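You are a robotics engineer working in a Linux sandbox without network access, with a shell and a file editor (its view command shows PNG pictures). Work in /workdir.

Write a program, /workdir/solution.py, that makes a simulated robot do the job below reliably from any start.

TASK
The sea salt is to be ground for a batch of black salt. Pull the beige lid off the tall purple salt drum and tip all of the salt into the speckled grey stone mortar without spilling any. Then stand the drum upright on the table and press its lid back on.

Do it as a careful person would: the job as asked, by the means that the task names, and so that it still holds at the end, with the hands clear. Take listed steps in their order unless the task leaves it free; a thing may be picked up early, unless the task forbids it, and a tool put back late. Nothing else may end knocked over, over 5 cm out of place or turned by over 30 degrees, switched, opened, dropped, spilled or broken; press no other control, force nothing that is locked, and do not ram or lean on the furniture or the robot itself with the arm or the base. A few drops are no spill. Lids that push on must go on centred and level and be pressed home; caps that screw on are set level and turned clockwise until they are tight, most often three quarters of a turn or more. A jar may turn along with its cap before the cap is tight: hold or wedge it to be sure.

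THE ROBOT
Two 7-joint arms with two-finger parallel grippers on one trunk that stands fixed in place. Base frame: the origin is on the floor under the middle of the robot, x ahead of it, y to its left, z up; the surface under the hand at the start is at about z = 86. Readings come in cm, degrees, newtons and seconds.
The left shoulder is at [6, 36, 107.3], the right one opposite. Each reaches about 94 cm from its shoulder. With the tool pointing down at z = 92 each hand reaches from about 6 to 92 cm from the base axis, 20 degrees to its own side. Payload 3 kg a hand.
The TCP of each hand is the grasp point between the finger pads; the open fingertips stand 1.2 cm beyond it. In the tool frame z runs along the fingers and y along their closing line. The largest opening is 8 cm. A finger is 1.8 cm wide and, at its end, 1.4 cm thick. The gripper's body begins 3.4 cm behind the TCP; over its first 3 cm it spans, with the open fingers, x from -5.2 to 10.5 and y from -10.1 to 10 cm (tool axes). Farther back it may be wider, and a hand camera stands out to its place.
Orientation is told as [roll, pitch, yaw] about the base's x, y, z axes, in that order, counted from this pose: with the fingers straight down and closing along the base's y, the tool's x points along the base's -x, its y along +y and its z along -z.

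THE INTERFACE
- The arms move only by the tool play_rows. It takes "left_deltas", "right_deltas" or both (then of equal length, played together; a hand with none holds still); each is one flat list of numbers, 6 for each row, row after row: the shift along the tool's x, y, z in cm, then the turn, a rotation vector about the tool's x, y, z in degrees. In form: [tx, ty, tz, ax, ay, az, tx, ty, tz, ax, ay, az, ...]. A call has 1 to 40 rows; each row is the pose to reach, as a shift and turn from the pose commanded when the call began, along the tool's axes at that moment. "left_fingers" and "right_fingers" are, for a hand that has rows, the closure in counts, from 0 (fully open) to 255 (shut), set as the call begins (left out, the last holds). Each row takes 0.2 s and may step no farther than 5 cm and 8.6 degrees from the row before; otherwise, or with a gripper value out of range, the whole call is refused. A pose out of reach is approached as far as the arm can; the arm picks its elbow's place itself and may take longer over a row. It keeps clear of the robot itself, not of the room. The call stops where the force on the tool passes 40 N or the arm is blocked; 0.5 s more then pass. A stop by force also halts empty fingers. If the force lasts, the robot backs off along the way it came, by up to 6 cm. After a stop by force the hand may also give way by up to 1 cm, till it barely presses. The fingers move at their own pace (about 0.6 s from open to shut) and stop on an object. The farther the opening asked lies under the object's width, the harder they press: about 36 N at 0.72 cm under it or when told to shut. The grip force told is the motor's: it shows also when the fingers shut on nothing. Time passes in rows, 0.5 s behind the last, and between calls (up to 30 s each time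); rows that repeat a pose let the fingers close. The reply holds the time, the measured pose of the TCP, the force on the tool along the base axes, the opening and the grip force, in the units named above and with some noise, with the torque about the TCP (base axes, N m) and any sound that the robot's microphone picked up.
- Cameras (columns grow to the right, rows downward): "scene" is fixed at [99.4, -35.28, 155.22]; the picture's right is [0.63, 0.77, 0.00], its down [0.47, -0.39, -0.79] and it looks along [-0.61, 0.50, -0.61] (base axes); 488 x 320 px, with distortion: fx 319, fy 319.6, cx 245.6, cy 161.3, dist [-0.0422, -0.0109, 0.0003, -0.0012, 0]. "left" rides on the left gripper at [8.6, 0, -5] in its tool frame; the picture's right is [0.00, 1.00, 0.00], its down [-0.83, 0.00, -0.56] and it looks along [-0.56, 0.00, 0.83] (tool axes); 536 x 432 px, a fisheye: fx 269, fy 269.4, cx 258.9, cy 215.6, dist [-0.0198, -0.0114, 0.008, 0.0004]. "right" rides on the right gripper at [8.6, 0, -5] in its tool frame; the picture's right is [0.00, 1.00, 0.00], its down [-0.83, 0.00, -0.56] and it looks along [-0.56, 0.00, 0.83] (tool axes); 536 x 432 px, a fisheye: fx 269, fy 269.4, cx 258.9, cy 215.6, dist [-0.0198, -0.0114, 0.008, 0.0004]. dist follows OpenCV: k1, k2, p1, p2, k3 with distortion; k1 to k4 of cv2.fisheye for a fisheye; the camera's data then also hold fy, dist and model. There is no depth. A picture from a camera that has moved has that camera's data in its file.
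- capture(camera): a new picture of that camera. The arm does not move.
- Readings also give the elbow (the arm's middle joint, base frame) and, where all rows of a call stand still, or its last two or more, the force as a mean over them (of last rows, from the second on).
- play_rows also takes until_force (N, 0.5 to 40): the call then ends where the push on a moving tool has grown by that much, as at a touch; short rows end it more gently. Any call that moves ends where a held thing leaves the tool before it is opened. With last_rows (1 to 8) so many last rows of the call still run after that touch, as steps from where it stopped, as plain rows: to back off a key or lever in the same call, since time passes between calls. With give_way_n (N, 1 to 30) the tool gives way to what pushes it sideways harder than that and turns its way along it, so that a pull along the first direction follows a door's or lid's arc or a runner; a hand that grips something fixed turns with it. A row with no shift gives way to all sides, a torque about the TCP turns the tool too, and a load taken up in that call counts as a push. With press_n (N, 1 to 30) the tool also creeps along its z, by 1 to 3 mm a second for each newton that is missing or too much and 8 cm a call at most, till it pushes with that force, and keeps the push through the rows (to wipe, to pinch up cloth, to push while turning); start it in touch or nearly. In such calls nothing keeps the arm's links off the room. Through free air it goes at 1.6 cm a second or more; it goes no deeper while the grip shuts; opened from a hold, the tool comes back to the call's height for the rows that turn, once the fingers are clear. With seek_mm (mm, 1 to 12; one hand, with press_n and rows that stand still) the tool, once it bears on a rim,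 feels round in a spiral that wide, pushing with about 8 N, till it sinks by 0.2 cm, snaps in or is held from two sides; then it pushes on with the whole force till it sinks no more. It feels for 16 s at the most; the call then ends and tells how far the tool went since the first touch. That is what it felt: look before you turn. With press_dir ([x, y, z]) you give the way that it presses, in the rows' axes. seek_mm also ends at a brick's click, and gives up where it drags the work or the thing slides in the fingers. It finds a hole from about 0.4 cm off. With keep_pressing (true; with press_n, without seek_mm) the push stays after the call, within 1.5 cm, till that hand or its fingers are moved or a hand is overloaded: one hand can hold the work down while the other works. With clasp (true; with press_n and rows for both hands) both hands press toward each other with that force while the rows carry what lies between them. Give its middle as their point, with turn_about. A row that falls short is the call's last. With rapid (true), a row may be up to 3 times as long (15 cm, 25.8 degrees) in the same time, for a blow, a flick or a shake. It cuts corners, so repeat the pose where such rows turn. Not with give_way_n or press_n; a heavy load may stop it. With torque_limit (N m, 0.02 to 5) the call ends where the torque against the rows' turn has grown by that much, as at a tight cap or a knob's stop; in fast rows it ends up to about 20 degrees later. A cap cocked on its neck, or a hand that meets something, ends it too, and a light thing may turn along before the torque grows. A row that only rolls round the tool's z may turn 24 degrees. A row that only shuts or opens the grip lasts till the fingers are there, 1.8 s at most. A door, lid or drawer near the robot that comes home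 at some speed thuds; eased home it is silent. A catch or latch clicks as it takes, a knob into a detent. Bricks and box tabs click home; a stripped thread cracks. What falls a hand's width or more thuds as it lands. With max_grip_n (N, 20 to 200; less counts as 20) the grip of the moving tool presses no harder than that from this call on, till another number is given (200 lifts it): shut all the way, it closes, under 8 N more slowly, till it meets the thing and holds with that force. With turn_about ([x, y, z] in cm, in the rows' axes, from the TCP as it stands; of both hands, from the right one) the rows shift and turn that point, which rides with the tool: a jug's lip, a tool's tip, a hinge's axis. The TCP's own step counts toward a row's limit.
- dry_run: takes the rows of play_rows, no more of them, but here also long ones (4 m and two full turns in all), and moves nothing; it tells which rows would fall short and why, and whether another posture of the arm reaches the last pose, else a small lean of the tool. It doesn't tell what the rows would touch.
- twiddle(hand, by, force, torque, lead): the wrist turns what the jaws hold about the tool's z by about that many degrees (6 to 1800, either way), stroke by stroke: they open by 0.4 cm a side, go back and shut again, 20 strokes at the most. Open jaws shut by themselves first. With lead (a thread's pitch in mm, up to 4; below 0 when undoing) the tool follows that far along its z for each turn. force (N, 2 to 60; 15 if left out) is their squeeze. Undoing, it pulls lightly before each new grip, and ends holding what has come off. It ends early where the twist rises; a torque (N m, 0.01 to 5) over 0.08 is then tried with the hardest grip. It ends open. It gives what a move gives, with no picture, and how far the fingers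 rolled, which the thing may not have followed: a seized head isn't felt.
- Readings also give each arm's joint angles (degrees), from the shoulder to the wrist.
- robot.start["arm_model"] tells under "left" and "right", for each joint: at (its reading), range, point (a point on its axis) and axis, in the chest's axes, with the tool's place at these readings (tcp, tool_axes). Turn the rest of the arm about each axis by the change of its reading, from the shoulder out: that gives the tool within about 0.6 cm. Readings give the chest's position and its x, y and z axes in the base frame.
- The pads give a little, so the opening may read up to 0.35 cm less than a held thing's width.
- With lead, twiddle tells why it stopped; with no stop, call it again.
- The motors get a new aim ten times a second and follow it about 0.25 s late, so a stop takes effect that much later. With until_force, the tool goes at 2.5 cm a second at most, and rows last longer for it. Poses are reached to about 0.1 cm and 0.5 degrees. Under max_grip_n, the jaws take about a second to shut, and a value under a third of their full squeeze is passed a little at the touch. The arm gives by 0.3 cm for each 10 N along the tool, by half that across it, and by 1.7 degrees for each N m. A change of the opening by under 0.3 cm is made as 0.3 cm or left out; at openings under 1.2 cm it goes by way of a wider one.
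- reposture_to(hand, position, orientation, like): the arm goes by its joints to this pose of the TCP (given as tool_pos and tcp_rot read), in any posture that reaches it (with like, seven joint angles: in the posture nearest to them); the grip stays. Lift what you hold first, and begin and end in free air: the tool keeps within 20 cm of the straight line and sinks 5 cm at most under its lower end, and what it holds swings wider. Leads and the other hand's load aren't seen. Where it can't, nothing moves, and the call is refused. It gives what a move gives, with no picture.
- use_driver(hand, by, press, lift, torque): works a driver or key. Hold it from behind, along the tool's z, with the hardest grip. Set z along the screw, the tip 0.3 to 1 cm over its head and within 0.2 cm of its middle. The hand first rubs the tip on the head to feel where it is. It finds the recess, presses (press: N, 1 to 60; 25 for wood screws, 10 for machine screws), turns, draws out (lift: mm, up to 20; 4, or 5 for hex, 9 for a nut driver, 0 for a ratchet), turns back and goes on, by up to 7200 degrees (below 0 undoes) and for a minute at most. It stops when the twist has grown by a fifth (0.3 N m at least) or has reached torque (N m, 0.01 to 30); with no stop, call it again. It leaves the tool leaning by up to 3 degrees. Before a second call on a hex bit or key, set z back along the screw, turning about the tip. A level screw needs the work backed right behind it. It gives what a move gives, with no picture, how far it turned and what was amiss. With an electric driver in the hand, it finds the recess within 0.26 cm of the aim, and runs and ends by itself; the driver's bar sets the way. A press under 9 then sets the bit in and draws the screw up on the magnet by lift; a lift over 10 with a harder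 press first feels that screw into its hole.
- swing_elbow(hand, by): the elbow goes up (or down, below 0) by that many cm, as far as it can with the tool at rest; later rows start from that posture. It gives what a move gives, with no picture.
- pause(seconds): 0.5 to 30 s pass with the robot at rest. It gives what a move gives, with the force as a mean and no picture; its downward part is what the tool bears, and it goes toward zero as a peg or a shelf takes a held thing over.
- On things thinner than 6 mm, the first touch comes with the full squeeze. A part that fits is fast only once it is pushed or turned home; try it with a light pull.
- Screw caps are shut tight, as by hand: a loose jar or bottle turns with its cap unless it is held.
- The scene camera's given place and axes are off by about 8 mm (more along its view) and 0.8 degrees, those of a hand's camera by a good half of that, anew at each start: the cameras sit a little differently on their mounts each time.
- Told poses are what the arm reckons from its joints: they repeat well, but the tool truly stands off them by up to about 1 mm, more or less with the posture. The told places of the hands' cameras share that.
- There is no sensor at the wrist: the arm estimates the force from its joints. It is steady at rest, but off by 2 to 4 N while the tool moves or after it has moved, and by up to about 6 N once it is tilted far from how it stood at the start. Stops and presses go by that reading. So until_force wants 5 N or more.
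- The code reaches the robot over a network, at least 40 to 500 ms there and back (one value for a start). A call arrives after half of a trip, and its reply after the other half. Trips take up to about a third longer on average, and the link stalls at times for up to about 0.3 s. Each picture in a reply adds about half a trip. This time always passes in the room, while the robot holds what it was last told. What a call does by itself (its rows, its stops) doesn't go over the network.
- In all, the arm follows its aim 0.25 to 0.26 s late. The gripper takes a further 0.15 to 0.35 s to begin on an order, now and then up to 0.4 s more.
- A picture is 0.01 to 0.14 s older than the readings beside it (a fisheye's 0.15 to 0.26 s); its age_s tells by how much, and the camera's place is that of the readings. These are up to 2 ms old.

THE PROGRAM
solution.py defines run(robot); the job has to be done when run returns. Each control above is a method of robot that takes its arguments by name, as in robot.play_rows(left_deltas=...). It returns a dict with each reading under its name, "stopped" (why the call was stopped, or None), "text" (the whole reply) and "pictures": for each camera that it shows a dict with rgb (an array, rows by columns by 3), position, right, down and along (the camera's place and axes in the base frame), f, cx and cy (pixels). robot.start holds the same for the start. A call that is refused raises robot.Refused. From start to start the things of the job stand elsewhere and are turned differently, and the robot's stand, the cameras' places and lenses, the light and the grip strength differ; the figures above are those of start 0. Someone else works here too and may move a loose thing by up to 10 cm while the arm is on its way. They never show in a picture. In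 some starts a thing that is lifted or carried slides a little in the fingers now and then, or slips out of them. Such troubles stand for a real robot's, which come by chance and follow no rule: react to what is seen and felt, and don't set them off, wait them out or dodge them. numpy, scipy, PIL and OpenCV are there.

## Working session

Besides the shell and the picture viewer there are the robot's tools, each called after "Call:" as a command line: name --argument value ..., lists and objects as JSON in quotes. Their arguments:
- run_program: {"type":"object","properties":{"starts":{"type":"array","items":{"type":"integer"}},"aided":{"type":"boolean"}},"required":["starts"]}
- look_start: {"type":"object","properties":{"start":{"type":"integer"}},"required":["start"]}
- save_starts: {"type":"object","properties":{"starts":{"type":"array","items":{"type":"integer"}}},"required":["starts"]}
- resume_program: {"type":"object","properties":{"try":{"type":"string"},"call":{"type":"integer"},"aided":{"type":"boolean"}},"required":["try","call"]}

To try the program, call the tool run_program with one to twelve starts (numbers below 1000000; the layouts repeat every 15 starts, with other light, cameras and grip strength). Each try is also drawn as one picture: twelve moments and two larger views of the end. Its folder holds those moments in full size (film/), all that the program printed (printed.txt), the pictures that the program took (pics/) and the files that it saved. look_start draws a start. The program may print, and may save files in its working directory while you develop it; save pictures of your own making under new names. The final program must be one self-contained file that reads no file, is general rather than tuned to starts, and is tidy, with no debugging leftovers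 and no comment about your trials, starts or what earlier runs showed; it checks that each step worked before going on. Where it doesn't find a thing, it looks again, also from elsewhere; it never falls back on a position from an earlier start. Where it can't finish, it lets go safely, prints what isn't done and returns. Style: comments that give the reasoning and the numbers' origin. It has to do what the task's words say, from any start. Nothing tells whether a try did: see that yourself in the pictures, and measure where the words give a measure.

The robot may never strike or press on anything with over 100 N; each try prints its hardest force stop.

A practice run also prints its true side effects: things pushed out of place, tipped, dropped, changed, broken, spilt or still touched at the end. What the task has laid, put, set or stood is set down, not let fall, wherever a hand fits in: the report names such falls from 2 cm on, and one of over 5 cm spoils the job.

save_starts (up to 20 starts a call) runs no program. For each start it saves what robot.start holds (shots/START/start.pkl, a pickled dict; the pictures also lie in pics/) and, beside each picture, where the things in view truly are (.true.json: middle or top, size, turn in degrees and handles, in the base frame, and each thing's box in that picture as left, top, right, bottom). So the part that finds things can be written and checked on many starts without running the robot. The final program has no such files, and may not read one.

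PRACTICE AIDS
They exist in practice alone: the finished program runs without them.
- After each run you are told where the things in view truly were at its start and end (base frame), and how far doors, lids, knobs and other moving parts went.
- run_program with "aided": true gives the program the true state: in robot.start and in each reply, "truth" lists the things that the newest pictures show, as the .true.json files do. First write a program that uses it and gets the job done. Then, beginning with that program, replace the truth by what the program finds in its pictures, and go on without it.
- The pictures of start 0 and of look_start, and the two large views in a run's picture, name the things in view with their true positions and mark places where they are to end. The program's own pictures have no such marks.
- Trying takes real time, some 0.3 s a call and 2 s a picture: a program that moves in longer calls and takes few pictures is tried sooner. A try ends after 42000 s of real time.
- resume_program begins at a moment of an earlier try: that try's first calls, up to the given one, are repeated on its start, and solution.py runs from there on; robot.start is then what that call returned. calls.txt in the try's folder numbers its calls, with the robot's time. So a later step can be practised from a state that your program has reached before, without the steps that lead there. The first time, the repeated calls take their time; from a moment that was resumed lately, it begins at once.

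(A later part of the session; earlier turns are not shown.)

```bash
cd /workdir && cat src/p4a_view.py src/p4b_fit.py src/p4c_find.py src/p4d_hand.py
```

```text
# ---------------------------------------------------------------------------- pictures

FAR = 200.0


def blurred(image, sigma):
    return cv2.GaussianBlur(image, (0, 0), sigma)


def ramp(value, low, high):
    return np.clip((value - low) / (high - low), 0, 1)


class View:
    """A picture of a hand's camera: its colours by kind, and where points show in it."""

    def __init__(self, hand, picture, balls, mount):
        self.hand, self.mount = hand, mount      # mount is shared by all views of that camera
        self.told = Pose(np.array(picture["position"]),
                         np.column_stack([picture[axis] for axis in ("right", "down", "along")]))
        self.focal, self.middle = np.array([picture["f"], picture["fy"]]), np.array([picture["cx"], picture["cy"]])
        self.lens = np.r_[picture["dist"][::-1], 1.0]
        self.rgb = blurred(picture["rgb"].astype(np.float32), 0.7)
        red, green, blue = np.moveaxis(self.rgb, -1, 0)
        self.grey = self.rgb.mean(-1)
        # Green less blue is 45 to 120 on oak and lid, in the shade half of the brightness;
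        # on stone it is a quarter of the brightness at most.  Only purple has less green
        # than red and blue together: by 0.07 to 0.25 of the sum, whatever the light's cast.
        self.wood = ramp((green - blue) / np.minimum(14 + 0.2 * self.grey, 42), 0.6, 1.4)
        self.purple = ramp((red + blue - 2 * green) / (3 * self.grey + 40), 0.02, 0.12)
        self.depth = self.depth_to(balls)

    @property
    def pose(self):
        return Pose(self.told.p + self.told.R @ self.mount[:3], self.told.R @ from_turn(self.mount[3:]))

    def project(self, points):
        pose = self.pose
        seen = (points - pose.p) @ pose.R
        aside = np.linalg.norm(seen[..., :2], axis=-1, keepdims=True) + 1e-9
        angle = np.minimum(np.arctan2(aside, seen[..., 2:]), 1.4)     # the lens ends long before
        return self.middle + self.focal * seen[..., :2] / aside * angle * np.polyval(self.lens, angle ** 2)

    def at(self, image, points):
        return sample(image, self.project(points))

    def sees(self, points):
        return np.linalg.norm(points - self.told.p, axis=-1) < self.at(self.depth, points)

    def depth_to(self, balls):
        """How far each pixel sees before the robot is in the way; 0 at the lens's black edge."""
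        rows, columns = self.grey.shape
        flat = (np.stack(np.meshgrid(np.arange(1.5, columns, 4), np.arange(1.5, rows, 4)), -1) - self.middle) / self.focal
        spread, angles = np.linalg.norm(flat, axis=-1, keepdims=True), np.linspace(0, 1.4, 100)
        angle = np.interp(spread, angles * np.polyval(self.lens, angles ** 2), angles)
        rays = np.concatenate([flat / spread * np.sin(angle), np.cos(angle)], -1) @ self.pose.R.T
        depth = np.where(angle[..., 0] < np.radians(60), FAR, 0.0)        # the edge is at 63 degrees
        for centre, radius in zip(balls[:, :3] - self.pose.p, balls[:, 3]):
            touch = centre @ centre - radius ** 2
            if np.linalg.norm(centre) > radius + 2:       # not the camera itself
                along = rays @ centre
                entry = along - np.sqrt(np.abs(along ** 2 - touch))
                depth = np.where(along > np.sqrt(touch), np.minimum(depth, entry), depth)
        depth = cv2.resize(depth.astype(np.float32), (columns, rows), interpolation=cv2.INTER_NEAREST)
        return np.pad(depth[3:-3, 3:-3], 3)


def sample(image, pixels):
    """The image's values at pixels (column, row); 0 outside of it."""
    flat = pixels.reshape(-1, 2).astype(np.float32)
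    block = np.resize(flat, (len(flat) // 1024 + 1, 1024, 2))       # remap wants a picture's shape
    values = cv2.remap(image, block, None, cv2.INTER_LINEAR).reshape(-1, *image.shape[2:])
    return values[:len(flat)].reshape(pixels.shape[:-1] + image.shape[2:])


def table_grid(xs, ys):
    return on_table(np.stack(np.meshgrid(xs, ys, indexing="ij"), -1))


def calibrate(views, mounts):
    """Corrects the cameras' mounts till all views show the wood's grain at the same place.

    The told places are off by about 0.5 cm and 0.5 degrees, too much to put a lid on by.
    """
    expected = np.tile([0.35, 0.35, 0.7, 0.35, 0.35, 0.35], 2)
    bare = [cv2.erode(((view.wood > 0.5) & (view.depth == FAR)).astype(np.float32), np.ones((5, 5))) for view in views]
    for cell in (0.9,) * 4 + (0.5,) * 4 + (0.25,) * 4:        # first the staves, then the grain
        grid = table_grid(np.arange(36, 100, cell), np.arange(-35, 50, cell))
        grains, weights, slopes = [], [], np.zeros((len(views),) + grid.shape[:2] + (12,), np.float32)
        for view, mask, slope in zip(views, bare, slopes):
            pixels, camera = view.project(grid), view.pose
            weight = (sample(mask, pixels) > 0.9).astype(np.float32)

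            def mean(values, sigma):
                return blurred(values * weight, sigma) / (blurred(weight, sigma) + 1e-6)

            shade = sample(np.log(blurred(view.grey, 2.5 * cell) + 10), pixels)
            grain = mean(shade, 1.0) - mean(shade, 4.0)
            grain /= np.sqrt(mean(grain ** 2, 8.0)) + 0.004
            # How the grain at each point changes as the camera shifts or turns.
            ray, along_table = grid - camera.p, np.stack(np.gradient(grain, cell), -1)
            change = np.dstack([along_table, -(along_table * ray[..., :2]).sum(-1) / ray[..., 2]])
            first = 0 if view.hand == "left" else 6
            slope[..., first:first + 6] = -np.dstack([change @ camera.R, np.radians(np.cross(ray, change) @ camera.R)])
            grains.append(grain)
            weights.append(cv2.erode(weight, np.ones((3, 3))))
        grains, weights = np.array(grains), np.array(weights)
        share = weights / (weights.sum(0) + 1e-6)
        errors = grains - (share * grains).sum(0)
        slopes -= (share[..., None] * slopes).sum(0)
        weights /= 1 + (errors / 0.5) ** 2          # shadows and glare differ between the views
        slopes, now = slopes.reshape(-1, 12).astype(float), np.r_[mounts["left"], mounts["right"]]
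        weighted = slopes.T * weights.ravel() / 20      # some 20 cells share each independent error
        step = np.linalg.solve(weighted @ slopes + np.diag(expected ** -2), -weighted @ errors.ravel() - now / expected ** 2)
        mounts["left"] += step[:6]
        mounts["right"] += step[6:]
    return np.sqrt(np.average(errors ** 2, weights=(share > 0) & (share < 0.9)))


# ---------------------------------------------------------------------------- edges

# Points in order along an edge, with the image's values higher to the left of the way as
# the picture shows it.  In an image with colours, any change counts.
Edge = namedtuple("Edge", "view image points")


def edge_strength(edge, offsets):
    """How clear (0 to 1) the edge is at so many pixels to the left of each point; and that way."""
    pixels = edge.view.project(edge.points)
    along = np.gradient(pixels, axis=0)
    left = along[:, ::-1] * [1, -1] / (np.linalg.norm(along, axis=1, keepdims=True) + 1e-9)
    across = pixels[:, None] + left[:, None] * offsets[:, None]
    step = sample(edge.image, across + 1.2 * left[:, None]) - sample(edge.image, across - 1.2 * left[:, None])
    step = np.linalg.norm(step, axis=-1) if step.ndim == 3 else np.maximum(step, 0)
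    return np.tanh(2 * step) * edge.view.sees(edge.points)[:, None], left


def clearness(edges):
    """The mean strength of what is in sight of these edges; 0 if that is under a quarter of them."""
    seen = np.concatenate([edge.view.sees(edge.points) for edge in edges])
    strength = np.concatenate([edge_strength(edge, np.linspace(-1.5, 1.5, 5))[0].max(1) for edge in edges])
    return strength[seen].mean() if seen.mean() > 0.25 else 0.0


def fit(pose, edges_of, freedoms):
    """Moves a thing till its edges lie on those in the pictures; gives the pose and their strength.

    Each freedom is a shift and a turn, as far as the thing may be off.  All combinations
    are put to the vote of the edge points, in an ever narrower band round the edges.
    """
    freedoms, offsets = np.array(freedoms, float), np.arange(-48, 48.1, 0.5)
    ticks = np.linspace(-1, 1, 33 if len(freedoms) < 3 else 17 if len(freedoms) < 4 else 9)
    trials = np.stack(np.meshgrid(*[ticks] * len(freedoms)), -1).reshape(-1, len(freedoms))
    for band in (32.0, 16.0, 8.0, 4.0, 2.0, 1.0):
        votes, slopes = [], []
        for edge in edges_of(pose):
            strength, left = edge_strength(edge, offsets)
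            nudges = freedoms[:, None, :3] + np.cross(np.radians(freedoms[:, None, 3:]), edge.points - pose.p)
            moved = edge.view.project(edge.points + 0.01 * nudges) - edge.view.project(edge.points)
            votes.append(strength)
            slopes.append((100 * moved * left).sum(-1).T)
        votes, slopes = np.vstack(votes), np.vstack(slopes)
        # Freedoms that show little in the picture get longer steps, but none beyond its range.
        sizes, ways = np.linalg.eigh(slopes.T @ slopes / len(slopes) / band ** 2 + np.eye(len(freedoms)) * (32 / band) ** 0.5)
        steps = trials / np.sqrt(sizes) @ ways.T
        votes = ndimage.gaussian_filter1d(votes, max(2 * (ticks[1] - ticks[0]) * min(band, np.abs(slopes).max()) * 0.7, 1.0), axis=1)
        column = np.clip((steps @ slopes.T - offsets[0]) * 2, 0, len(offsets) - 1.001)
        below, rows = column.astype(int), np.arange(len(votes))
        total = (votes[rows, below] * (below + 1 - column) + votes[rows, below + 1] * (column - below)).sum(1)
        change = steps[np.argmax(total)] @ freedoms
        pose = Pose(pose.p + change[:3], from_turn(change[3:]) @ pose.R)
    return pose, clearness(edges_of(pose))


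def shifts(*vectors):
    return [np.r_[vector, 0, 0, 0] for vector in vectors]


def facing(view, pose):
    """The angle round a round thing's axis at which the camera stands, and its distance from the axis."""
    x, y, _ = pose.R.T @ (view.pose.p - pose.p)
    return np.degrees(np.arctan2(y, x)), np.hypot(x, y)


def arc(pose, radius, height, first=0.0, last=352.5, count=48):
    """Points round a thing's axis; seen from above, the inside is to the left as the angle grows."""
    return pose.p + (radius * level(np.linspace(first, last, count)) + height * UP) @ pose.R.T


def upright(xy):
    return Pose(on_table(xy), np.eye(3))


# ---------------------------------------------------------------------------- the things

def wall_edges(view, pose, lid_on, lowest=0.0):
    """The outline of the drum's wall: up one side, under the lid or round the mouth, and down."""
    image = (view.purple + 1 - view.wood) / 2        # the white label counts half
    angle, distance = facing(view, pose)
    half = np.degrees(np.arccos(min(DRUM_RADIUS / distance, 0.95)))
    rise = np.outer(np.linspace(lowest + 0.3, 11.5, 20), pose.R[:, 2])      # the lid hides what is higher
    foot = arc(pose, DRUM_RADIUS, 0.0, angle - half, angle + half, 16)
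    lines = [foot[-1] + rise, foot[0] + rise[::-1]] + [foot] * (lowest == 0)
    front = (angle + 0.8 * half, angle - 0.8 * half, 14)
    if lid_on:
        lines.append(arc(pose, *LID_EDGE, *front))
    if distance < 12:         # from near by the gold ring shows, and would pass for the lid's edge
        lines += [arc(pose, DRUM_RADIUS, GOLD_RING[0], *front), arc(pose, DRUM_RADIUS, GOLD_RING[1], *front)[::-1]]
    edges = [Edge(view, image, line) for line in lines]
    return edges if lid_on else edges + [Edge(view, view.purple, arc(pose, MOUTH_RADIUS, DRUM_HEIGHT)[::-1])]


def mortar_rings(pose):
    return np.vstack([arc(pose, radius, height) for height, radius in MORTAR_PROFILE])


def mortar_edges(view, pose):
    points = mortar_rings(pose)
    hull = cv2.convexHull(view.project(points).astype(np.float32), clockwise=True, returnPoints=False)[:, 0]
    return [Edge(view, 1 - view.wood, points[hull])] if len(hull) > 2 else [Edge(view, view.wood, points[:3])]


def share_of(views, images, points_of):
    """The mean of the images over the points in sight (the last axis but one), in all views."""
    total, count = 0.0, 3.0      # a few points alone prove nothing
    for view, image in zip(views, images):
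        points = points_of(view)
        seen = view.sees(points)
        total, count = total + (view.at(image, points) * seen).sum(-1), count + seen.sum(-1)
    return total / count


def drum_likeness(views, spots):
    """How purple the pictures are where the near wall of a drum at each spot would be."""
    def wall(view):
        toward = view.pose.p - spots
        angles = np.degrees(np.arctan2(toward[..., 1:2], toward[..., :1])) + np.repeat([-50.0, 0, 50], 5)
        return spots[..., None, :] + DRUM_RADIUS * level(angles) + np.outer(np.tile(np.linspace(1, 11.5, 5), 3), UP)
    return share_of(views, [view.purple for view in views], wall)


def mortar_likeness(views, spots):
    """How much the pictures show speckled stone at each spot, and none round it."""
    stones = []
    for view in views:
        # Speckles change the brightness by over 4 % nearly everywhere; iron, plastic and paper are smooth.
        shade = np.log(view.grey + 10)
        rough = cv2.medianBlur((255 * ramp(np.abs(shade - blurred(shade, 2.5)), 0, 0.1)).astype(np.uint8), 9)
        stones.append((ramp(rough / 2550, 0.01, 0.03) * (1 - view.wood) * (1 - view.purple)).astype(np.float32))
    body = np.vstack([radius * level(np.arange(0, 360, 45)) + height * UP for height, radius in ((8, 5.3), (7, 3), (3, 3))])
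    round_it = 8.5 * level(np.arange(0, 360, 30)) + 7 * UP
    return (share_of(views, stones, lambda view: spots[..., None, :] + body)
            - share_of(views, [1 - view.wood for view in views], lambda view: spots[..., None, :] + round_it))


Sighting = namedtuple("Sighting", "xy likeness clearness")


def locate(views, likeness, edges_of, near=None, within=14.0):
    """The best of the likeliest spots on the table, or near a place, once its outline is fitted."""
    spots = table_grid(MAP_X, MAP_Y) if near is None else table_grid(*(np.arange(-within, within + 0.5) + v for v in near))
    score = likeness(views, spots)
    peaks = np.argwhere(score == ndimage.maximum_filter(score, 7))
    found = []
    for peak in sorted(map(tuple, peaks), key=lambda peak: -score[peak])[:3]:
        pose, clear = fit(upright(spots[peak]), lambda pose: [edge for view in views for edge in edges_of(view, pose)],
                          shifts((2.0, 0, 0), (0, 2.0, 0)))
        found.append(Sighting(pose.p[:2], likeness(views, pose.p), clear))
    return max(found, key=lambda sighting: sighting.likeness * sighting.clearness ** 2)


def outline_mask(view, points, margin):
    mask = np.zeros(view.grey.shape, np.uint8)
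    if view.sees(points).any():
        cv2.fillConvexPoly(mask, cv2.convexHull(view.project(points).round().astype(np.int32)), 1)
    return cv2.dilate(mask, np.ones((2 * margin + 1,) * 2)) > 0


def inside(rectangle, points):
    """How far points lie within the nearest side of a rectangle, as OpenCV gives one."""
    middle, size, angle = rectangle
    return (np.divide(size, 2) - np.abs((points[..., :2] - middle) @ about_z(angle)[:2, :2])).min(-1)


TALLEST = 24        # how high a thing is taken to be whose top no view shows against the table


def map_table(views, known):
    """The distance to the nearest other thing for each cell of the map, and where the table is.

    A cell is free if any view sees wood through it.  known holds the outlines (as points)
    of the things that are kept track of by themselves; they prove nothing either way.
    """
    grid = table_grid(MAP_X, MAP_Y)
    cells = grid[:, :, None] + np.outer(np.arange(TALLEST), UP)
    free, blocked = [], []
    for view in views:
        hidden = np.any([outline_mask(view, points, 4) for points in known], axis=0)
        pixels, usable = view.project(cells), (view.depth == FAR) & ~hidden
        # Wood-coloured strips under 11 pixels (2 cm) wide are labels, or show through glass.
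        wood = cv2.dilate(cv2.erode((view.wood > 0.5).astype(np.uint8), np.ones((11, 11))), np.ones((9, 9))) > 0
        free.append(sample((wood & usable).astype(np.float32), pixels) > 0.9)
        blocked.append(sample((~wood & usable).astype(np.float32), pixels) > 0.5)
    # The table is the rectangle round the largest patch that most views show as wood.
    votes = np.sum(free, axis=0)[..., 0] - np.sum(blocked, axis=0)[..., 0]
    patches, _ = ndimage.label(ndimage.binary_opening(votes > 0, iterations=2))
    largest = grid[patches == 1 + np.argmax(np.bincount(patches.ravel())[1:])]
    table = cv2.minAreaRect(largest[:, :2].astype(np.float32))
    covers_table = np.zeros(cells.shape[:3], bool)
    for view, hit in zip(views, blocked):
        eye = view.pose.p
        behind = eye + (cells - eye) * (eye[2] - TABLE_Z) / (eye[2] - cells[..., 2:])
        covers_table |= hit & (inside(table, behind) > 2.0)
    # Things stand on the table: keep the columns that hide it from within 6 cm of it, up to
    # their first gap of over 4 cm.  Cells at a thing's side are easily lost, so widen by one.
    solid = (np.sum(blocked, axis=0) > 1) & ~np.any(free, axis=0)
    heights = np.zeros(grid.shape[:2])
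    for k in range(TALLEST):
        heights[solid[..., k] & ((k <= 6) & covers_table[..., k] | (heights > max(k - 5, 0)))] = k + 1
    parts, _ = ndimage.label(heights > 0)
    heights = ndimage.maximum_filter(heights * np.isin(parts, parts[solid[..., 0]]), 3)
    return ndimage.distance_transform_edt(MAP_Z - TABLE_Z >= heights[..., None]) - 0.5, table, heights


def measure_grip(view, tool, grip, lid_on):
    """How the drum sits in the hand now, and how clear that is.

    Between flat pads it can slide along them and turn about the closing line, no more.
    """
    x, y, z = tool.R.T
    drum = Pose(tool.p + tool.R @ grip.p, tool.R @ grip.R)
    turn = np.r_[np.cross(np.radians(10) * y, drum.p - tool.p), 10 * y]
    drum, clear = fit(drum, lambda pose: wall_edges(view, pose, lid_on, lowest=7.0), shifts(x, 0.3 * y, z) + [turn])
    foot = tool.R.T @ (drum.p - tool.p)
    return Pose(foot * [1, 0, 1], tool.R.T @ drum.R), clear       # what shows along y is the camera's error


def lid_edges(view, pose):
    """The lid's outline from above; it is the colour of the table, only a little paler."""
    return [Edge(view, 3 * np.log(view.rgb + 20), arc(pose, LID_RADIUS, 0.2))]


def mouth_edges(view, pose):
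    return [Edge(view, view.purple, arc(pose, MOUTH_RADIUS, DRUM_HEIGHT)[::-1])]
```

```bash
cd /workdir && cat src/dev_job1.py; echo ------; cat lib.py ds.py lg.py t3.py c12.py; ls runs; ls runs/008* | head -30
```

```text
import pickle
def true_obs(th):
    o=np.array(th['oak table']['top'][:2])-[71.2,-13.6]
    obs=[(79.6,-27.5,10,106),(96.5,15.4,2.7,99.5),(92.7,25.2,4.5,90),(94.5,31,3,93.5),(95.3,4,2.6,87),(94.2,-21.9,5.5,95),(75,-18,3,88),(85,-14,2,88)]
    return [(x+o[0],y+o[1],r,t) for x,y,r,t in obs]
def true_clutter(th):
    X,Y=np.meshgrid(MAP_X,MAP_Y,indexing='ij');H=np.zeros_like(X)
    for x,y,r,t in true_obs(th): H=np.maximum(H,(np.hypot(X-x,Y-y)<r+.5)*(t-86+.5))
    return ndimage.distance_transform_edt(~(MAP_Z-86<H[...,None]))-.5
SURVEY={"left":[Pose(np.array([64.,24,124]),aim(-65,55))],"right":[Pose(np.array([62.,-10,126]),aim(90,55)),Pose(np.array([48.,-26,126]),aim(55,30))]}
def run(robot):
    import builtins;f=open('detail.txt','w');last={}
    def print(*a):
        builtins.print(*a,file=f,flush=True)
        if str(a[0]).startswith(('MOVED','TROUBLE','press')):builtins.print(*a)
    np.set_printoptions(precision=1,suppress=True,linewidth=200)
    b=Body(robot);th={t['name']:t for t in robot.start['truth']};log=[('start',dict(robot.start),dict(th))]
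    cl=true_clutter(th);tx=th['oak table']['top'][0]
    def look(cam,tag):
        r=robot.capture(camera=cam);old=dict(th);th.update({t['name']:t for t in r.get('truth',[])})
        log.append((tag,{**b.now,'pictures':r['pictures']},{t['name']:t for t in r.get('truth',[])}))
        for n,t in th.items():
            if 'centre' in t and n in old and 'salt' not in n and np.linalg.norm(np.subtract(t['centre'],old[n]['centre']))>.3: print('MOVED',tag,n,old[n]['centre'],t['centre'])
        return {t['name'] for t in r.get('truth',[])}
    def rel(hand,name,tag,seen):
        if name not in seen:print(tag,name,'not seen');return
        p=b.pose(hand);t=th[name];v=p.R.T@(np.array(t['centre'])-p.p)
        if 'gripped' not in tag and np.linalg.norm(v-last[name])>.22:builtins.print('SLID',tag,name,v-last[name],t['tilt'])
        last[name]=v;print(tag,'t',b.now['t'],name,t['centre'],'in hand',p.R.T@(np.array(t['centre'])-p.p),'tilt',t['tilt'],'gap',b.opening(hand),b.now[hand+'_grasp_force'],b.heard);b.heard=''
    drum=lambda:np.array(th['salt drum']['centre'][:2]);mortar=lambda:np.array(th['mortar']['centre'][:2])
    def room(hand,withdrum=False): return Room(cl,[(mortar(),6.5,9)]+[(drum(),3.5,14)]*withdrum,arm_balls(other(hand),b.joints(other(hand))))
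    try:
        D0=drum()
        b.move('left',Pose(np.array([55.,35,128]),TOOL_AT_REST))
        for h in('right','left'):
            for p in SURVEY[h]: b.swing_to(h,p,room(h,1));look(h,'survey')
        look('scene','survey')
        for attempt in range(5):
            D=drum()
            if np.linalg.norm(D-D0)>.3 and attempt==0:print('MOVED drum in survey',D0,D)
            bare=Room(cl,[(mortar(),6.5,9)])
            places=work_places(D,mortar(),bare,lambda p:p[:,0]>tx-42+8)
            g=plan_grasp(D,mortar(),places,{'left':room('left'),'right':room('right')})
            h=g.hand;print('grasp',h,g.heading,g.to_keep,g.hover_posture);M=mortar()
            c=grasp_corners(holding(g.grip,on_table(D),about_z(g.heading)))
            b.swing(h,g.hover_posture,room(h,1));print('  got',b.joints(h));look(h,'hover');look('scene','hover')
            if np.linalg.norm(drum()-D)>.3 or np.linalg.norm(mortar()-M)>.3: print('MOVED at hover',D,drum());continue
            b.move(h,c[1]);look(h,'near')
            if np.linalg.norm(drum()-D)>.3: print('MOVED at near',D,drum());b.move(h,c[0]);continue
            b.move(h,c[2],step=1);b.set_fingers(h,SHUT);rel(h,'salt drum','gripped',look(h,'gripped'))
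            ca=g.carry
            goal=holding(g.grip,on_table(ca.place),about_z(ca.heading));cc=carry_corners(c[2],goal,ca.lift);print('carry',ca)
            b.move(h,cc[1],cc[2],step=2);rel(h,'salt drum','carried',look(h,'carried'))
            b.move(h,shifted(goal,1.2*UP));b.move(h,shifted(goal,-UP),step=.3,until_force=6);print('  down',b.pose(h).p-goal.p)
            rel(h,'salt drum','stood',look(h,'stood'))
            if g.to_keep:break
            b.set_fingers(h,OPEN);b.move(h,*grasp_corners(goal)[1::-1]);look(h,'released');D0=drum()
        seat=lid_pose(ca.place,ca.heading);lc=lid_corners(seat);m,q=plan_lid(ca.place,ca.heading,Room(cl,[(mortar(),6.5,9)]))
        b.swing('right',q,room('right',1));look('right','lid_high');b.move('right',lc[3],lc[1]);look('right','lid_over');b.move('right',seat,step=1)
        b.set_fingers('right',SHUT);rel('right','salt drum lid','lid gripped',look('right','lid_gripped'))
        b.move('right',lc[1],step=.3);rel('right','salt drum lid','lid off',look('right','lid_off'));rel('left','salt drum','lid off',look('left','lid_off'))
        b.move('right',lc[2]);rel('right','salt drum lid','full',look('right','full'));look('left','open');b.move('right',lc[3]);rel('right','salt drum lid','lid away',look('right','lid_away'))
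        m,hd,sk=plan_pour(b.joints('left'),g.grip,mortar(),room('left'));print('pour',m,hd,sk);high=m<.6
        if high:
            b.move('right',lc[4]);m,hd,sk=plan_pour(b.joints('left'),g.grip,mortar(),room('left'));print('pour high',m,hd,sk)
        M=mortar();ap=pour_approach(g.grip,M,hd,sk);up=shifted(goal,CARRY_LIFTS[1]*UP)
        b.move('left',up,*ap,step=2);rel('left','salt drum','pour look',look('left','pour_look'))
        M=mortar();tp=pour_tipping(g.grip,M,hd,sk,1.0)
        b.move('left',*tp[2:25:2],step=1.5);look('left','pour85');b.move('left',*tp[25:]);b.pause(1.5);rel('left','salt drum','poured',look('left','poured'));look('scene','poured')
        b.move('left',*tp[::-5],ap[-1]);look('left','after_pour');b.move('left',*ap[::-1],up);rel('left','salt drum','back',look('left','back'))
        b.move('left',shifted(goal,1.2*UP));b.move('left',shifted(goal,-UP),step=.3,until_force=6);print('  down',b.pose('left').p-goal.p)
        rel('left','salt drum','stood',look('left','stood2'))
        b.set_fingers('left',OPEN);look('left','loose');b.set_fingers('left',SHUT);look('left','regripped')
        if high:b.move('right',lc[3])
        b.move('right',lc[2]);rel('right','salt drum lid','empty',look('right','empty'));look('left','empty')
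        d=np.r_[drum()-th['salt drum lid']['centre'][:2],99.55-th['salt drum lid']['centre'][2]];seat=shifted(b.commanded['right'],d)
        b.move('right',shifted(seat,2.5*UP),shifted(seat,1.5*UP));rel('right','salt drum lid','lid over',look('right','lid_back'));look('left','lid_back')
        for k in range(12):
            b.move('right',shifted(seat,(.3-.25*k)*UP),step=.3)
            if 'snap' in b.heard or b.force('right')[2]>30:break
        print('press',b.force('right'),b.pose('right').p-seat.p,b.heard)
        b.move('right',seat);b.set_fingers('right',OPEN);b.move('right',*lc[1:3]);look('right','shut');b.move('right',*lc[3:]);look('left','shut')
        b.set_fingers('left',OPEN);b.move('left',*grasp_corners(goal)[1::-1]);look('left','end');print('end',th['salt drum'],th['salt drum lid'])
    except Trouble as e:
        print('TROUBLE',e,'t',b.now['t'],b.now['left_tool_pos'],b.now['right_tool_pos'],b.heard)
        for c in('left','right','scene'):look(c,'trouble')
        print(th['salt drum'],th['salt drum lid'])
    finally: pickle.dump(log,open('log.pkl','wb'))
------
import glob as _g,os as _o
for _f in sorted(_g.glob('/workdir/src/p[1-5]*.py')): exec(compile(open(_f).read(),_f,'exec'))
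from ds import *
import time,pickle,sys
np.set_printoptions(precision=2,suppress=True,linewidth=200)
def balls_of(r): return np.vstack([arm_as_obstacle(h,np.array(r[h+'_joint angles'])) for h in('left','right')])
def mk(c,p,r,mounts): return View(c,p,balls_of(r),mounts[c])
def mounts_of(run): return pickle.load(open('/workdir/mounts.pkl','rb'))[run]
def tagged(L,tag,cam,mounts): return [(mk(cam,r['pictures'][cam],r,mounts),r,t) for g,r,t in L if g==tag and cam in r['pictures']]
def rpose(r,h): return Pose(np.array(r[h+'_tool_pos']),Rotation.from_euler('xyz',r[h+'_tcp_rot'],degrees=True).as_matrix()@TOOL_AT_REST)
def sheet(ims,cols,out='/workdir/v.png'):
    ims=[np.clip(i,0,255).astype(np.uint8) for i in ims];ims=[np.dstack([i]*3) if i.ndim==2 else i[...,::-1] for i in ims]
    while len(ims)%cols:ims.append(ims[0]*0)
    cv2.imwrite(out,np.vstack([np.hstack(ims[i:i+cols]) for i in range(0,len(ims),cols)]))
import pickle,glob,numpy as np
RUNS=sorted(glob.glob('/workdir/runs/00[678]_start*'),key=lambda r:int(r.split('start')[-1]))
def log(r): return pickle.load(open(r+'/log.pkl','rb'))
def num(r): return int(r.split('start')[-1])
def survey(L):
    out=[];th={}
    for tag,r,t in L:
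        if tag in('start','survey'):
            th={**t,**th}
            out+=[(c,p,r) for c,p in r['pictures'].items() if c!='scene']
    return out,th
import pickle,sys,cv2,numpy as np
def logm(run,tags,cols=4,w=480,out='v.png'):
    ims=[]
    for tag,r,th in pickle.load(open(f'/workdir/runs/{run}/log.pkl','rb')):
        if tag in tags:
            for c,p in r['pictures'].items():
                im=p['rgb'][...,::-1].copy();h=int(w*432/536);o=np.zeros((h,w,3),np.uint8);k=min(w/im.shape[1],h/im.shape[0]);im=cv2.resize(im,None,fx=k,fy=k,interpolation=cv2.INTER_AREA)[:h,:w]
                o[:im.shape[0],:im.shape[1]]=im;cv2.putText(o,f'{tag} {c}',(2,14),0,.5,(0,0,255),1);ims.append(o)
    while len(ims)%cols:ims.append(ims[0]*0)
    cv2.imwrite(out,np.vstack([np.hstack(ims[i:i+cols]) for i in range(0,len(ims),cols)]))
if __name__=='__main__': logm(sys.argv[1],sys.argv[4:],int(sys.argv[2]),int(sys.argv[3]))
from lib import *
for n,(cl,table,D,M,ql,qr) in pickle.load(open('maps.pkl','rb')).items():
    if n%2!=int(sys.argv[1]): continue
    t=time.time();room=Room(cl,[(M,MORTAR_RADIUS,9)]);st=plan_stations(D,M,room,table);t1=time.time()-t;Q={'left':ql,'right':qr}
    rooms={'left':room.with_arm('right',qr),'right':room.with_arm('left',ql)}
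    s=f'{n} D{D} M{M} {t1:.0f}s '+' '.join(f'({x.xy[0]:.0f},{x.xy[1]:.0f},{x.heading:.0f})' for x in st)
    if st and not np.allclose(st[0].xy,D):
        f=plan_fetch(D,st,rooms,lambda h,q:plan_swing(h,Q[h],q,rooms[h].with_drum(D)) is not None)
        s+=f' {time.time()-t-t1:.0f}s '+('NO FETCH' if f is None else f'{f.merit:.2f} {f.hand} dip{np.degrees(np.arcsin(-f.grip.R[2,2])):.0f} hd {f.heading}->{f.last_heading} to {f.station.xy} lift {f.lift}')
    print(s,flush=True)
from lib import *
out={}
for run in RUNS:
    L=log(run);m=mounts_of(run);V,th=survey(L);views=[mk(c,p,r,m) for c,p,r in V]
    D=np.array(th['salt drum']['centre'][:2]);M=np.array(th['mortar']['centre'][:2])
    cl,table,H=map_table(views,[np.vstack([arc(upright(D),3.5,h) for h in(0,14)]),mortar_rings(upright(M))])
    r=V[-1][2];out[num(run)]=(cl.astype(np.float32),table,D,M,np.array(r['left_joint angles']),np.array(r['right_joint angles']))
pickle.dump(out,open('maps.pkl','wb'))
002_start0
003_start0
004_start9
005_start9
006_start0
006_start4
007_start1
007_start10
007_start11
007_start12
007_start13
007_start14
007_start2
007_start3
007_start5
007_start6
007_start7
007_start8
008_start15
008_start16
008_start17
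008_start18
008_start19
008_start20
008_start21
008_start22
008_start23
008_start24
008_start27
008_start29
009_start22
runs/008_start15:
calls.txt
detail.txt
film
film.png
log.pkl
pics
printed.txt
solution.py

runs/008_start16:
calls.txt
detail.txt
film
film.png
log.pkl
pics
printed.txt
solution.py

runs/008_start17:
calls.txt
detail.txt
film
film.png
log.pkl
pics
printed.txt
solution.py
```

```bash
cd /workdir && ls; cat c8.py; cat c6.py; ls c*.py
```

```text
a1.py
a2.py
a3.py
c1.py
c10.py
c11.py
c12.py
c2.py
c3.py
c4.py
c5.py
c6.py
c7.py
c8.py
c9.py
ds.py
e1.py
e2.py
e3.py
e4.py
geo.py
kin.py
lg.py
lib.py
maps.pkl
mont.py
mounts.pkl
o0
o1
ov.py
ov_left.png
ov_right.png
ov_scene.png
p3_old.txt
pics
runs
sc.py
shots
solution.py
src
start0
t1.py
t2.py
t3.py
v.png
v1.py
v2.py
v3.py
xlib.py
from lib import *
S={}
def add(k,n,*v): S.setdefault(k,[]).append(np.r_[n,np.hstack(v)])
for run in RUNS:
    L=log(run);m=mounts_of(run);n=num(run);M=np.array(survey(L)[1]['mortar']['centre'][:2])
    de=lambda v,p:wall_edges(v,p,True)
    for tag in('hover','near'):
        for v,r,th in tagged(L,tag,'left',m):
            D=np.array(th['salt drum']['centre'][:2]);F=about_z(heading_of(rpose(r,'left').R))[:2,:2]
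            P,c=fit(upright(D+[.4,-.3]),lambda p:de(v,p),shifts((1,0,0),(0,1,0)));s=Sighting(P.p[:2],drum_likeness([v],P.p),c);add(tag,n,F.T@(s.xy-D),s.likeness,s.clearness,clearness(de(v,upright(D+F@[1.5,0]))),clearness(de(v,upright(D+F@[0,1]))))
    for tag,lid in(('gripped',1),('stood',1),('open',0),('pour_look',0),('pour85',0),('back',0)):
        for v,r,th in tagged(L,tag,'left',m)[-1:]:
            T=rpose(r,'left')
            if 'salt drum' not in th: continue
            c=T.R.T@(np.array(th['salt drum']['centre'])-T.p)
            if tag=='gripped': g0=min(SIDE_GRIPS+TOP_GRIPS,key=lambda g:np.linalg.norm(g.p+g.R[:,2]*6.8-c)+np.abs(g.R[:,2]-T.R[2]).sum())
            g,cl=measure_grip(v,T,g0,lid);add(tag,n,(g.p+g.R[:,2]*6.8-c)[::2],to_turn(g.R@g0.R.T)[1],cl)
            if tag in('pour_look','pour85'):
                v.depth[outline_mask(v,T.p+drum_outline(g)@T.R.T,8)]=0
                s=locate([v],mortar_likeness,mortar_edges,M+[3,4]);add(tag+' mortar',n,s.xy-M,s.likeness,s.clearness)
    for tag in('full','empty'):
        for v,r,th in tagged(L,tag,'right',m):
            if 'salt drum lid' not in th: continue
            T=rpose(r,'right');D=np.array(th['salt drum']['centre'][:2]);Ld=np.array(th['salt drum lid']['centre']);F=about_z(heading_of(T.R))
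            p,s=fit(upright(D+[.5,.5]),lambda p:mouth_edges(v,p),shifts(*np.eye(3)*[1.5,1.5,.5]))
            q,s2=fit(Pose(T.p+.3*T.R[:,2]+.45*UP,np.eye(3)),lambda p:lid_edges(v,p),shifts(*np.eye(3)*[.6,.6,1]))
            add(tag,n,F.T@((p.p-q.p)-(on_table(D)-Ld)),s,s2)
for k,a in S.items():
    a=np.array(a);print(k,len(a));print('   mean',a[:,1:].mean(0),'sd',a[:,1:].std(0));print('   min ',a[:,1:].min(0),a[a[:,1:].argmin(0),0].astype(int),'max',a[:,1:].max(0),a[a[:,1:].argmax(0),0].astype(int))
from lib import *
ims=[]
for run in RUNS:
    L=log(run);m=mounts_of(run);V,th=survey(L);views=[mk(c,p,r,m) for c,p,r in V];t=time.time()
    D=np.array(th['salt drum']['centre'][:2]);M=np.array(th['mortar']['centre'][:2])
    de=lambda v,p:wall_edges(v,p,True)
    d=locate(views,drum_likeness,de);k=locate(views,mortar_likeness,mortar_edges)
    g=table_grid(MAP_X,MAP_Y);o1=drum_likeness(views,g)[np.linalg.norm(g[...,:2]-D,axis=-1)>8].max();o2=mortar_likeness(views,g)[np.linalg.norm(g[...,:2]-M,axis=-1)>8].max()
    0 and print(num(run),"drum",d.xy-D,'%.2f(%.2f) %.2f'%(d.likeness,o1,d.clearness),np.array([clearness(de(v,upright(d.xy))) for v in views]),'mortar',k.xy-M,'%.2f(%.2f) %.2f'%(k.likeness,o2,k.clearness),np.array([clearness(mortar_edges(v,upright(k.xy))) for v in views]),'%.1fs'%(time.time()-t))
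    cl,table,H=map_table(views,[np.vstack([arc(upright(d.xy),3.5,h) for h in(0,14)]),mortar_rings(upright(k.xy))])
    o=np.array(th['oak table']['top'][:2])-[71.2,-13.6];R=Room(cl)
    chk=[max(R.gap(p[None],0.,table=False) for h,r in prof for p in arc(upright(o+c),r,h)) for c,prof in(((79.6,-27.5),((8,9.3),(16,8),(20,1))),((96.5,15.4),((3,2.2),(13,2.2))),((92.7,25.2),((3.5,4),)),((94.2,-21.9),((8.5,5),)))]
    print(num(run),np.array(chk),np.round(table[0]),np.round(table[1]),round(table[2]))
    im=cv2.applyColorMap((H*10.5).astype(np.uint8),cv2.COLORMAP_JET)[...,::-1].copy();im[H==0]=255;im[inside(table,g)<0]=128
    im=cv2.resize(im,None,fx=2,fy=2,interpolation=cv2.INTER_NEAREST)
    for c,r in((D,3.3),(M,6.5)):cv2.circle(im,(int((c[1]+60.5)*2),int((c[0]-24.5)*2)),int(r*2),(0,0,0))
    cv2.putText(im,str(num(run)),(4,40),0,.6,(0,0,0));ims.append(im)
sheet(ims,6)
c1.py
c10.py
c11.py
c12.py
c2.py
c3.py
c4.py
c5.py
c6.py
c7.py
c8.py
c9.py
```

```bash
cd /workdir && cat c9.py c10.py c11.py c1.py; cat runs/008_start15/calls.txt | cut -c1-200 | head -90; cat runs/008_start15/detail.txt
```

```text
from lib import *
ims=[];acc=0
def show(v,edges,img=None):
    im=(v.rgb if img is None else np.dstack([img*255]*3)).copy()
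    for e in edges:
        for u,s in zip(v.project(e.points),v.sees(e.points)): cv2.circle(im,(int(u[0]+.5),int(u[1]+.5)),1,(0,255,0) if s else (255,0,0),-1)
    return im[:400,40:520]
RS,HS=np.arange(3.25,3.56,.05),np.arange(13.,13.45,.05)
for run in RUNS:
    L=log(run);m=mounts_of(run);n=num(run);M=np.array(survey(L)[1]['mortar']['centre'][:2])
    o=tagged(L,'open','left',m)
    if not o: continue
    v,r,th=o[0];T=rpose(r,'left');c=T.R.T@(np.array(th['salt drum']['centre'])-T.p);g0=min(SIDE_GRIPS,key=lambda g:np.linalg.norm(g.p+g.R[:,2]*6.8-c)+np.abs(g.R[:,2]-T.R[2]).sum())
    P,_=fit(Pose(T.p+T.R@g0.p,T.R@g0.R),lambda p:wall_edges(v,p,False,7),shifts(*np.eye(3)))
    v,r,th=tagged(L,'stood','left',m)[-1];a,d=facing(v,P);img=(v.purple+1-v.wood)/2
    acc=acc+np.array([[edge_strength(Edge(v,img,arc(P,R,H,a+45,a-45,24)),np.linspace(-1,1,3))[0].mean() for H in HS] for R in RS])
    if n in(23,22):
        ims+=[show(v,wall_edges(v,P,True,7),img)]
        v,r,th=tagged(L,'near','left',m)[-1];ims+=[show(v,wall_edges(v,upright(th['salt drum']['centre'][:2]),True),(v.purple+1-v.wood)/2)]
        v,r,th=tagged(L,'pour_look','left',m)[-1];ims+=[show(v,mortar_edges(v,upright(M))),show(v,mortar_edges(v,upright(M)),v.wood)]
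print(HS);print(np.c_[RS,acc/23]);sheet(ims,4)
from lib import *
A=B=C=Dm=0;HS=np.arange(12.3,13.3,.05);RS=np.arange(3.15,3.46,.025);MS=np.arange(-.1,.31,.05);o3=np.linspace(-1,1,3)
for run in RUNS:
    L=log(run);m=mounts_of(run);n=num(run);M=np.array(survey(L)[1]['mortar']['centre'][:2])
    o=tagged(L,'open','left',m)
    if not o: continue
    v,r,th=o[0];D=np.array(th['salt drum']['centre'][:2])
    P,_=fit(upright(D),lambda p:mouth_edges(v,p),shifts(*np.eye(3)*.7));a,d=facing(v,P);img=(v.purple+1-v.wood)/2
    C=C+np.array([np.mean([edge_strength(Edge(v,img,P.p+R*level(a+s*np.degrees(np.arccos(R/d)))+np.outer(np.linspace(10,12,8)[::s],UP)),o3)[0].mean() for s in(1,-1)]) for R in RS])
    A=A+np.array([[edge_strength(Edge(v,img,arc(P,3.3,H,a+s*45,a-s*45,24)),o3)[0].mean() for H in HS] for s in(1,-1)])
    for v,r,th in tagged(L,'pour_look','left',m):
        row=[]
        for g in MS:
            MORTAR_PROFILE0=((0,4.2),(2.5,5.2),(3.7,5.8),(5,6.2),(6.5,6.4),(8,6.4),(8.7,6.2),(9,5.9))
            mortar_edges.__globals__['MORTAR_PROFILE']=[(h,R+g) for h,R in MORTAR_PROFILE0]
            row.append(fit(upright(M),lambda p:mortar_edges(v,p),shifts((1,0,0),(0,1,0)))[1])
        Dm=Dm+np.array(row)
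print(np.vstack([HS,A/23]));print(np.vstack([RS,C/23]));print(np.vstack([MS,Dm/21]))
from lib import *
rows=[[],[]]
for run in RUNS:
    if '008' not in run: continue
    L=log(run);m=mounts_of(run);out=[]
    if not tagged(L,'empty','right',m): continue
    for i,tag in enumerate(('full','empty')):
        v,r,th=tagged(L,tag,'right',m)[0];D=np.array(th['salt drum']['centre'][:2])
        p,s=fit(upright(D),lambda p:mouth_edges(v,p),shifts(*np.eye(3)*[1.5,1.5,.1]));F=about_z(heading_of(rpose(r,'right').R))
        a,b=np.meshgrid(np.linspace(-4,4,180),np.linspace(4,-4,180));P=p.p+.2*UP+np.dstack([b,-a,0*a])@F.T
        raw=[x for g,x,t in L if g==tag and 'right' in x['pictures']][0]['pictures']['right']['rgb'].astype(np.float32)
        rows[i].append(v.at(raw,P)*3.5)
        g=v.grey;rough=np.abs(blurred(g,.5)-blurred(g,2));k=np.hypot(a,b)<2.5
        out+=[v.at(g,P)[k].mean(),np.sqrt((v.at(rough,P)[k]**2).mean()),v.at(rough,P)[k].max()]
    print(num(run),np.array(out))
sheet(rows[0]+rows[1],len(rows[0]))
from lib import *
out={}
for run in RUNS:
    V,th=survey(log(run));m={'left':np.zeros(6),'right':np.zeros(6)};t=time.time()
    views=[mk(c,p,r,m) for c,p,r in V];e=calibrate(views,m);a=np.r_[m['left'],m['right']];t=time.time()-t
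    calibrate(views,m);out[run]=m
    print(num(run),'%.1fs %.2f'%(t,e),a,'again %.2f'%np.abs(np.r_[m['left'],m['right']]-a).max())
pickle.dump(out,open('mounts.pkl','wb'))
1 1.3 s play_rows
2 3.1 s reposture_to
3 5.4 s reposture_to
4 5.7 s capture
5 7.7 s reposture_to
6 9.4 s reposture_to
7 9.7 s capture
8 11.6 s reposture_to
9 13.4 s reposture_to
10 15.2 s reposture_to
11 15.5 s capture
12 15.9 s capture
13 18.9 s reposture_to
14 20.9 s reposture_to
15 22.9 s reposture_to
16 23.2 s capture
17 23.6 s capture
18 25.6 s play_rows
19 25.9 s capture
20 27.4 s play_rows
21 29.8 s play_rows
22 30.1 s capture
23 33.1 s play_rows
24 33.4 s capture
25 34.5 s play_rows
26 36.8 s play_rows
27 37.1 s capture
28 39.6 s play_rows
29 41.8 s play_rows
30 42.1 s capture
31 44.9 s reposture_to
32 46.8 s reposture_to
33 48.6 s reposture_to
34 49.0 s capture
35 49.4 s capture
36 51.3 s play_rows
37 51.6 s capture
38 53.2 s play_rows
39 55.6 s play_rows
40 55.9 s capture
41 57.6 s play_rows
42 58.0 s capture
43 59.1 s play_rows
44 61.2 s play_rows
45 61.5 s capture
46 63.7 s reposture_to
47 64.0 s capture
48 67.0 s play_rows
49 67.3 s capture
50 68.8 s play_rows
51 71.2 s play_rows
52 71.5 s capture
53 74.5 s play_rows
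54 74.8 s capture
55 75.2 s capture
56 76.8 s play_rows
57 77.1 s capture
58 77.5 s capture
59 79.1 s play_rows
60 79.4 s capture
61 87.8 s play_rows
62 88.0 s capture
63 91.4 s play_rows
64 91.7 s capture
65 100.7 s play_rows
66 104.5 s play_rows
67 106.8 s pause
68 107.1 s capture
69 107.5 s capture
70 111.9 s play_rows
71 112.2 s capture
72 118.3 s play_rows
73 118.7 s capture
74 120.4 s play_rows
75 122.0 s play_rows
76 122.3 s capture
77 124.8 s play_rows
78 125.1 s capture
79 127.7 s play_rows
80 128.0 s capture
81 129.5 s play_rows
82 129.8 s capture
83 130.3 s capture
84 132.0 s play_rows
85 132.3 s capture
86 132.8 s capture
87 134.7 s play_rows
88 135.7 s play_rows
89 136.7 s play_rows
90 137.7 s play_rows
grasp left -180.0 False [33.4  7.1 -9.9 98.5  1.3 74.6 23.2]
  got [32.3  7.2 -8.8 98.2  1.1 74.9 23.5]
gripped t 29.8 salt drum [60.8, 11.4, 92.8] in hand [-0.  -0.1  4.9] tilt 0 gap 6.4 35.2 
carry Carry(merit=np.float64(0.99), which=np.int64(0), place=array([46.,  4.]), heading=np.float64(-205.0), lift=np.float64(2.0))
carried t 33.1 salt drum [46.1, 3.9, 94.8] in hand [-0.1 -0.   4.9] tilt 0 gap 6.4 35.8 
  down [ 0.1  0.  -0. ]
stood t 36.8 salt drum [46.1, 3.9, 92.8] in hand [-0.1 -0.1  4.9] tilt 0 gap 6.4 36.0 
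grasp left -80.0 True [  8.9 -11.9   7.6 153.1 112.   75.   36.1]
  got [  9.8 -11.7   6.5 153.  111.7  75.1  36. ]
gripped t 55.6 salt drum [45.9, 3.9, 92.8] in hand [-1.2  0.1  0.5] tilt 0 gap 6.4 35.4 
carry Carry(merit=np.float64(0.99), which=np.int64(3), place=array([46. ,  3.9]), heading=np.float64(-65.0), lift=np.float64(2.0))
carried t 57.6 salt drum [45.9, 3.9, 94.8] in hand [-1.1  0.1  0.4] tilt 0 gap 6.4 34.7 
  down [ 0.  -0.1  0. ]
stood t 61.2 salt drum [45.9, 3.9, 92.8] in hand [-1.2  0.1  0.3] tilt 0 gap 6.4 35.3 
lid gripped t 71.2 salt drum lid [45.9, 3.9, 99.6] in hand [ 0.3 -0.  -0.1] tilt 0 gap 6.96 35.9 
lid off t 74.5 salt drum lid [46.0, 3.9, 102.6] in hand [ 0.3  0.  -0.1] tilt 0 gap 6.96 36.1 heard: pop
lid off t 74.5 salt drum [45.9, 3.9, 92.8] in hand [-1.2  0.1  0.4] tilt 0 gap 6.37 35.2 
full t 76.8 salt drum lid [49.1, -2.7, 102.6] in hand [ 0.3  0.  -0. ] tilt 0 gap 6.96 36.0 
lid away t 79.1 salt drum lid [51.9, -8.8, 102.6] in hand [ 0.3 -0.  -0.1] tilt 0 gap 6.96 36.1 
pour 0.6108640088054668 -110.0 -45.0
pour look t 87.8 salt drum [71.5, 34.4, 102.8] in hand [-1.2 -0.   0.4] tilt 60 gap 6.37 34.8 
poured t 106.8 salt drum [60.8, 29.4, 103.9] in hand [-1.2 -0.   0.4] tilt 140 gap 6.34 34.3 
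back t 118.3 salt drum [46.0, 3.7, 103.6] in hand [-1.9  0.   0.7] tilt 0 gap 6.27 30.1 
  down [0.  0.  0.7]
stood t 122.0 salt drum [46.1, 3.6, 92.8] in hand [-1.9  0.1  0.8] tilt 0 gap 6.27 30.9 
empty t 129.5 salt drum lid [49.0, -2.7, 102.6] in hand [ 0.2 -0.  -0.1] tilt 0 gap 6.93 33.9 
lid over t 132.0 salt drum lid [46.0, 3.9, 101.1] in hand [ 0.3 -0.  -0.1] tilt 0 gap 6.93 34.5 
press [-6.2 -4.2 19.3] [-0. -0.  0.] heard: snap
end {'name': 'salt drum', 'centre': [45.7, 3.7, 92.8], 'size': [6.6, 6.6, 13.6], 'yaw': -112.0, 'tilt': 0, 'foot_top_z': [86.0, 99.6]} {'name': 'salt drum lid', 'centre': [45.7, 3.7, 99.6], 'size': [7.1, 6.9, 0.7], 'yaw': -111.0, 'tilt': 0, 'foot_top_z': [99.2, 99.9]}
```

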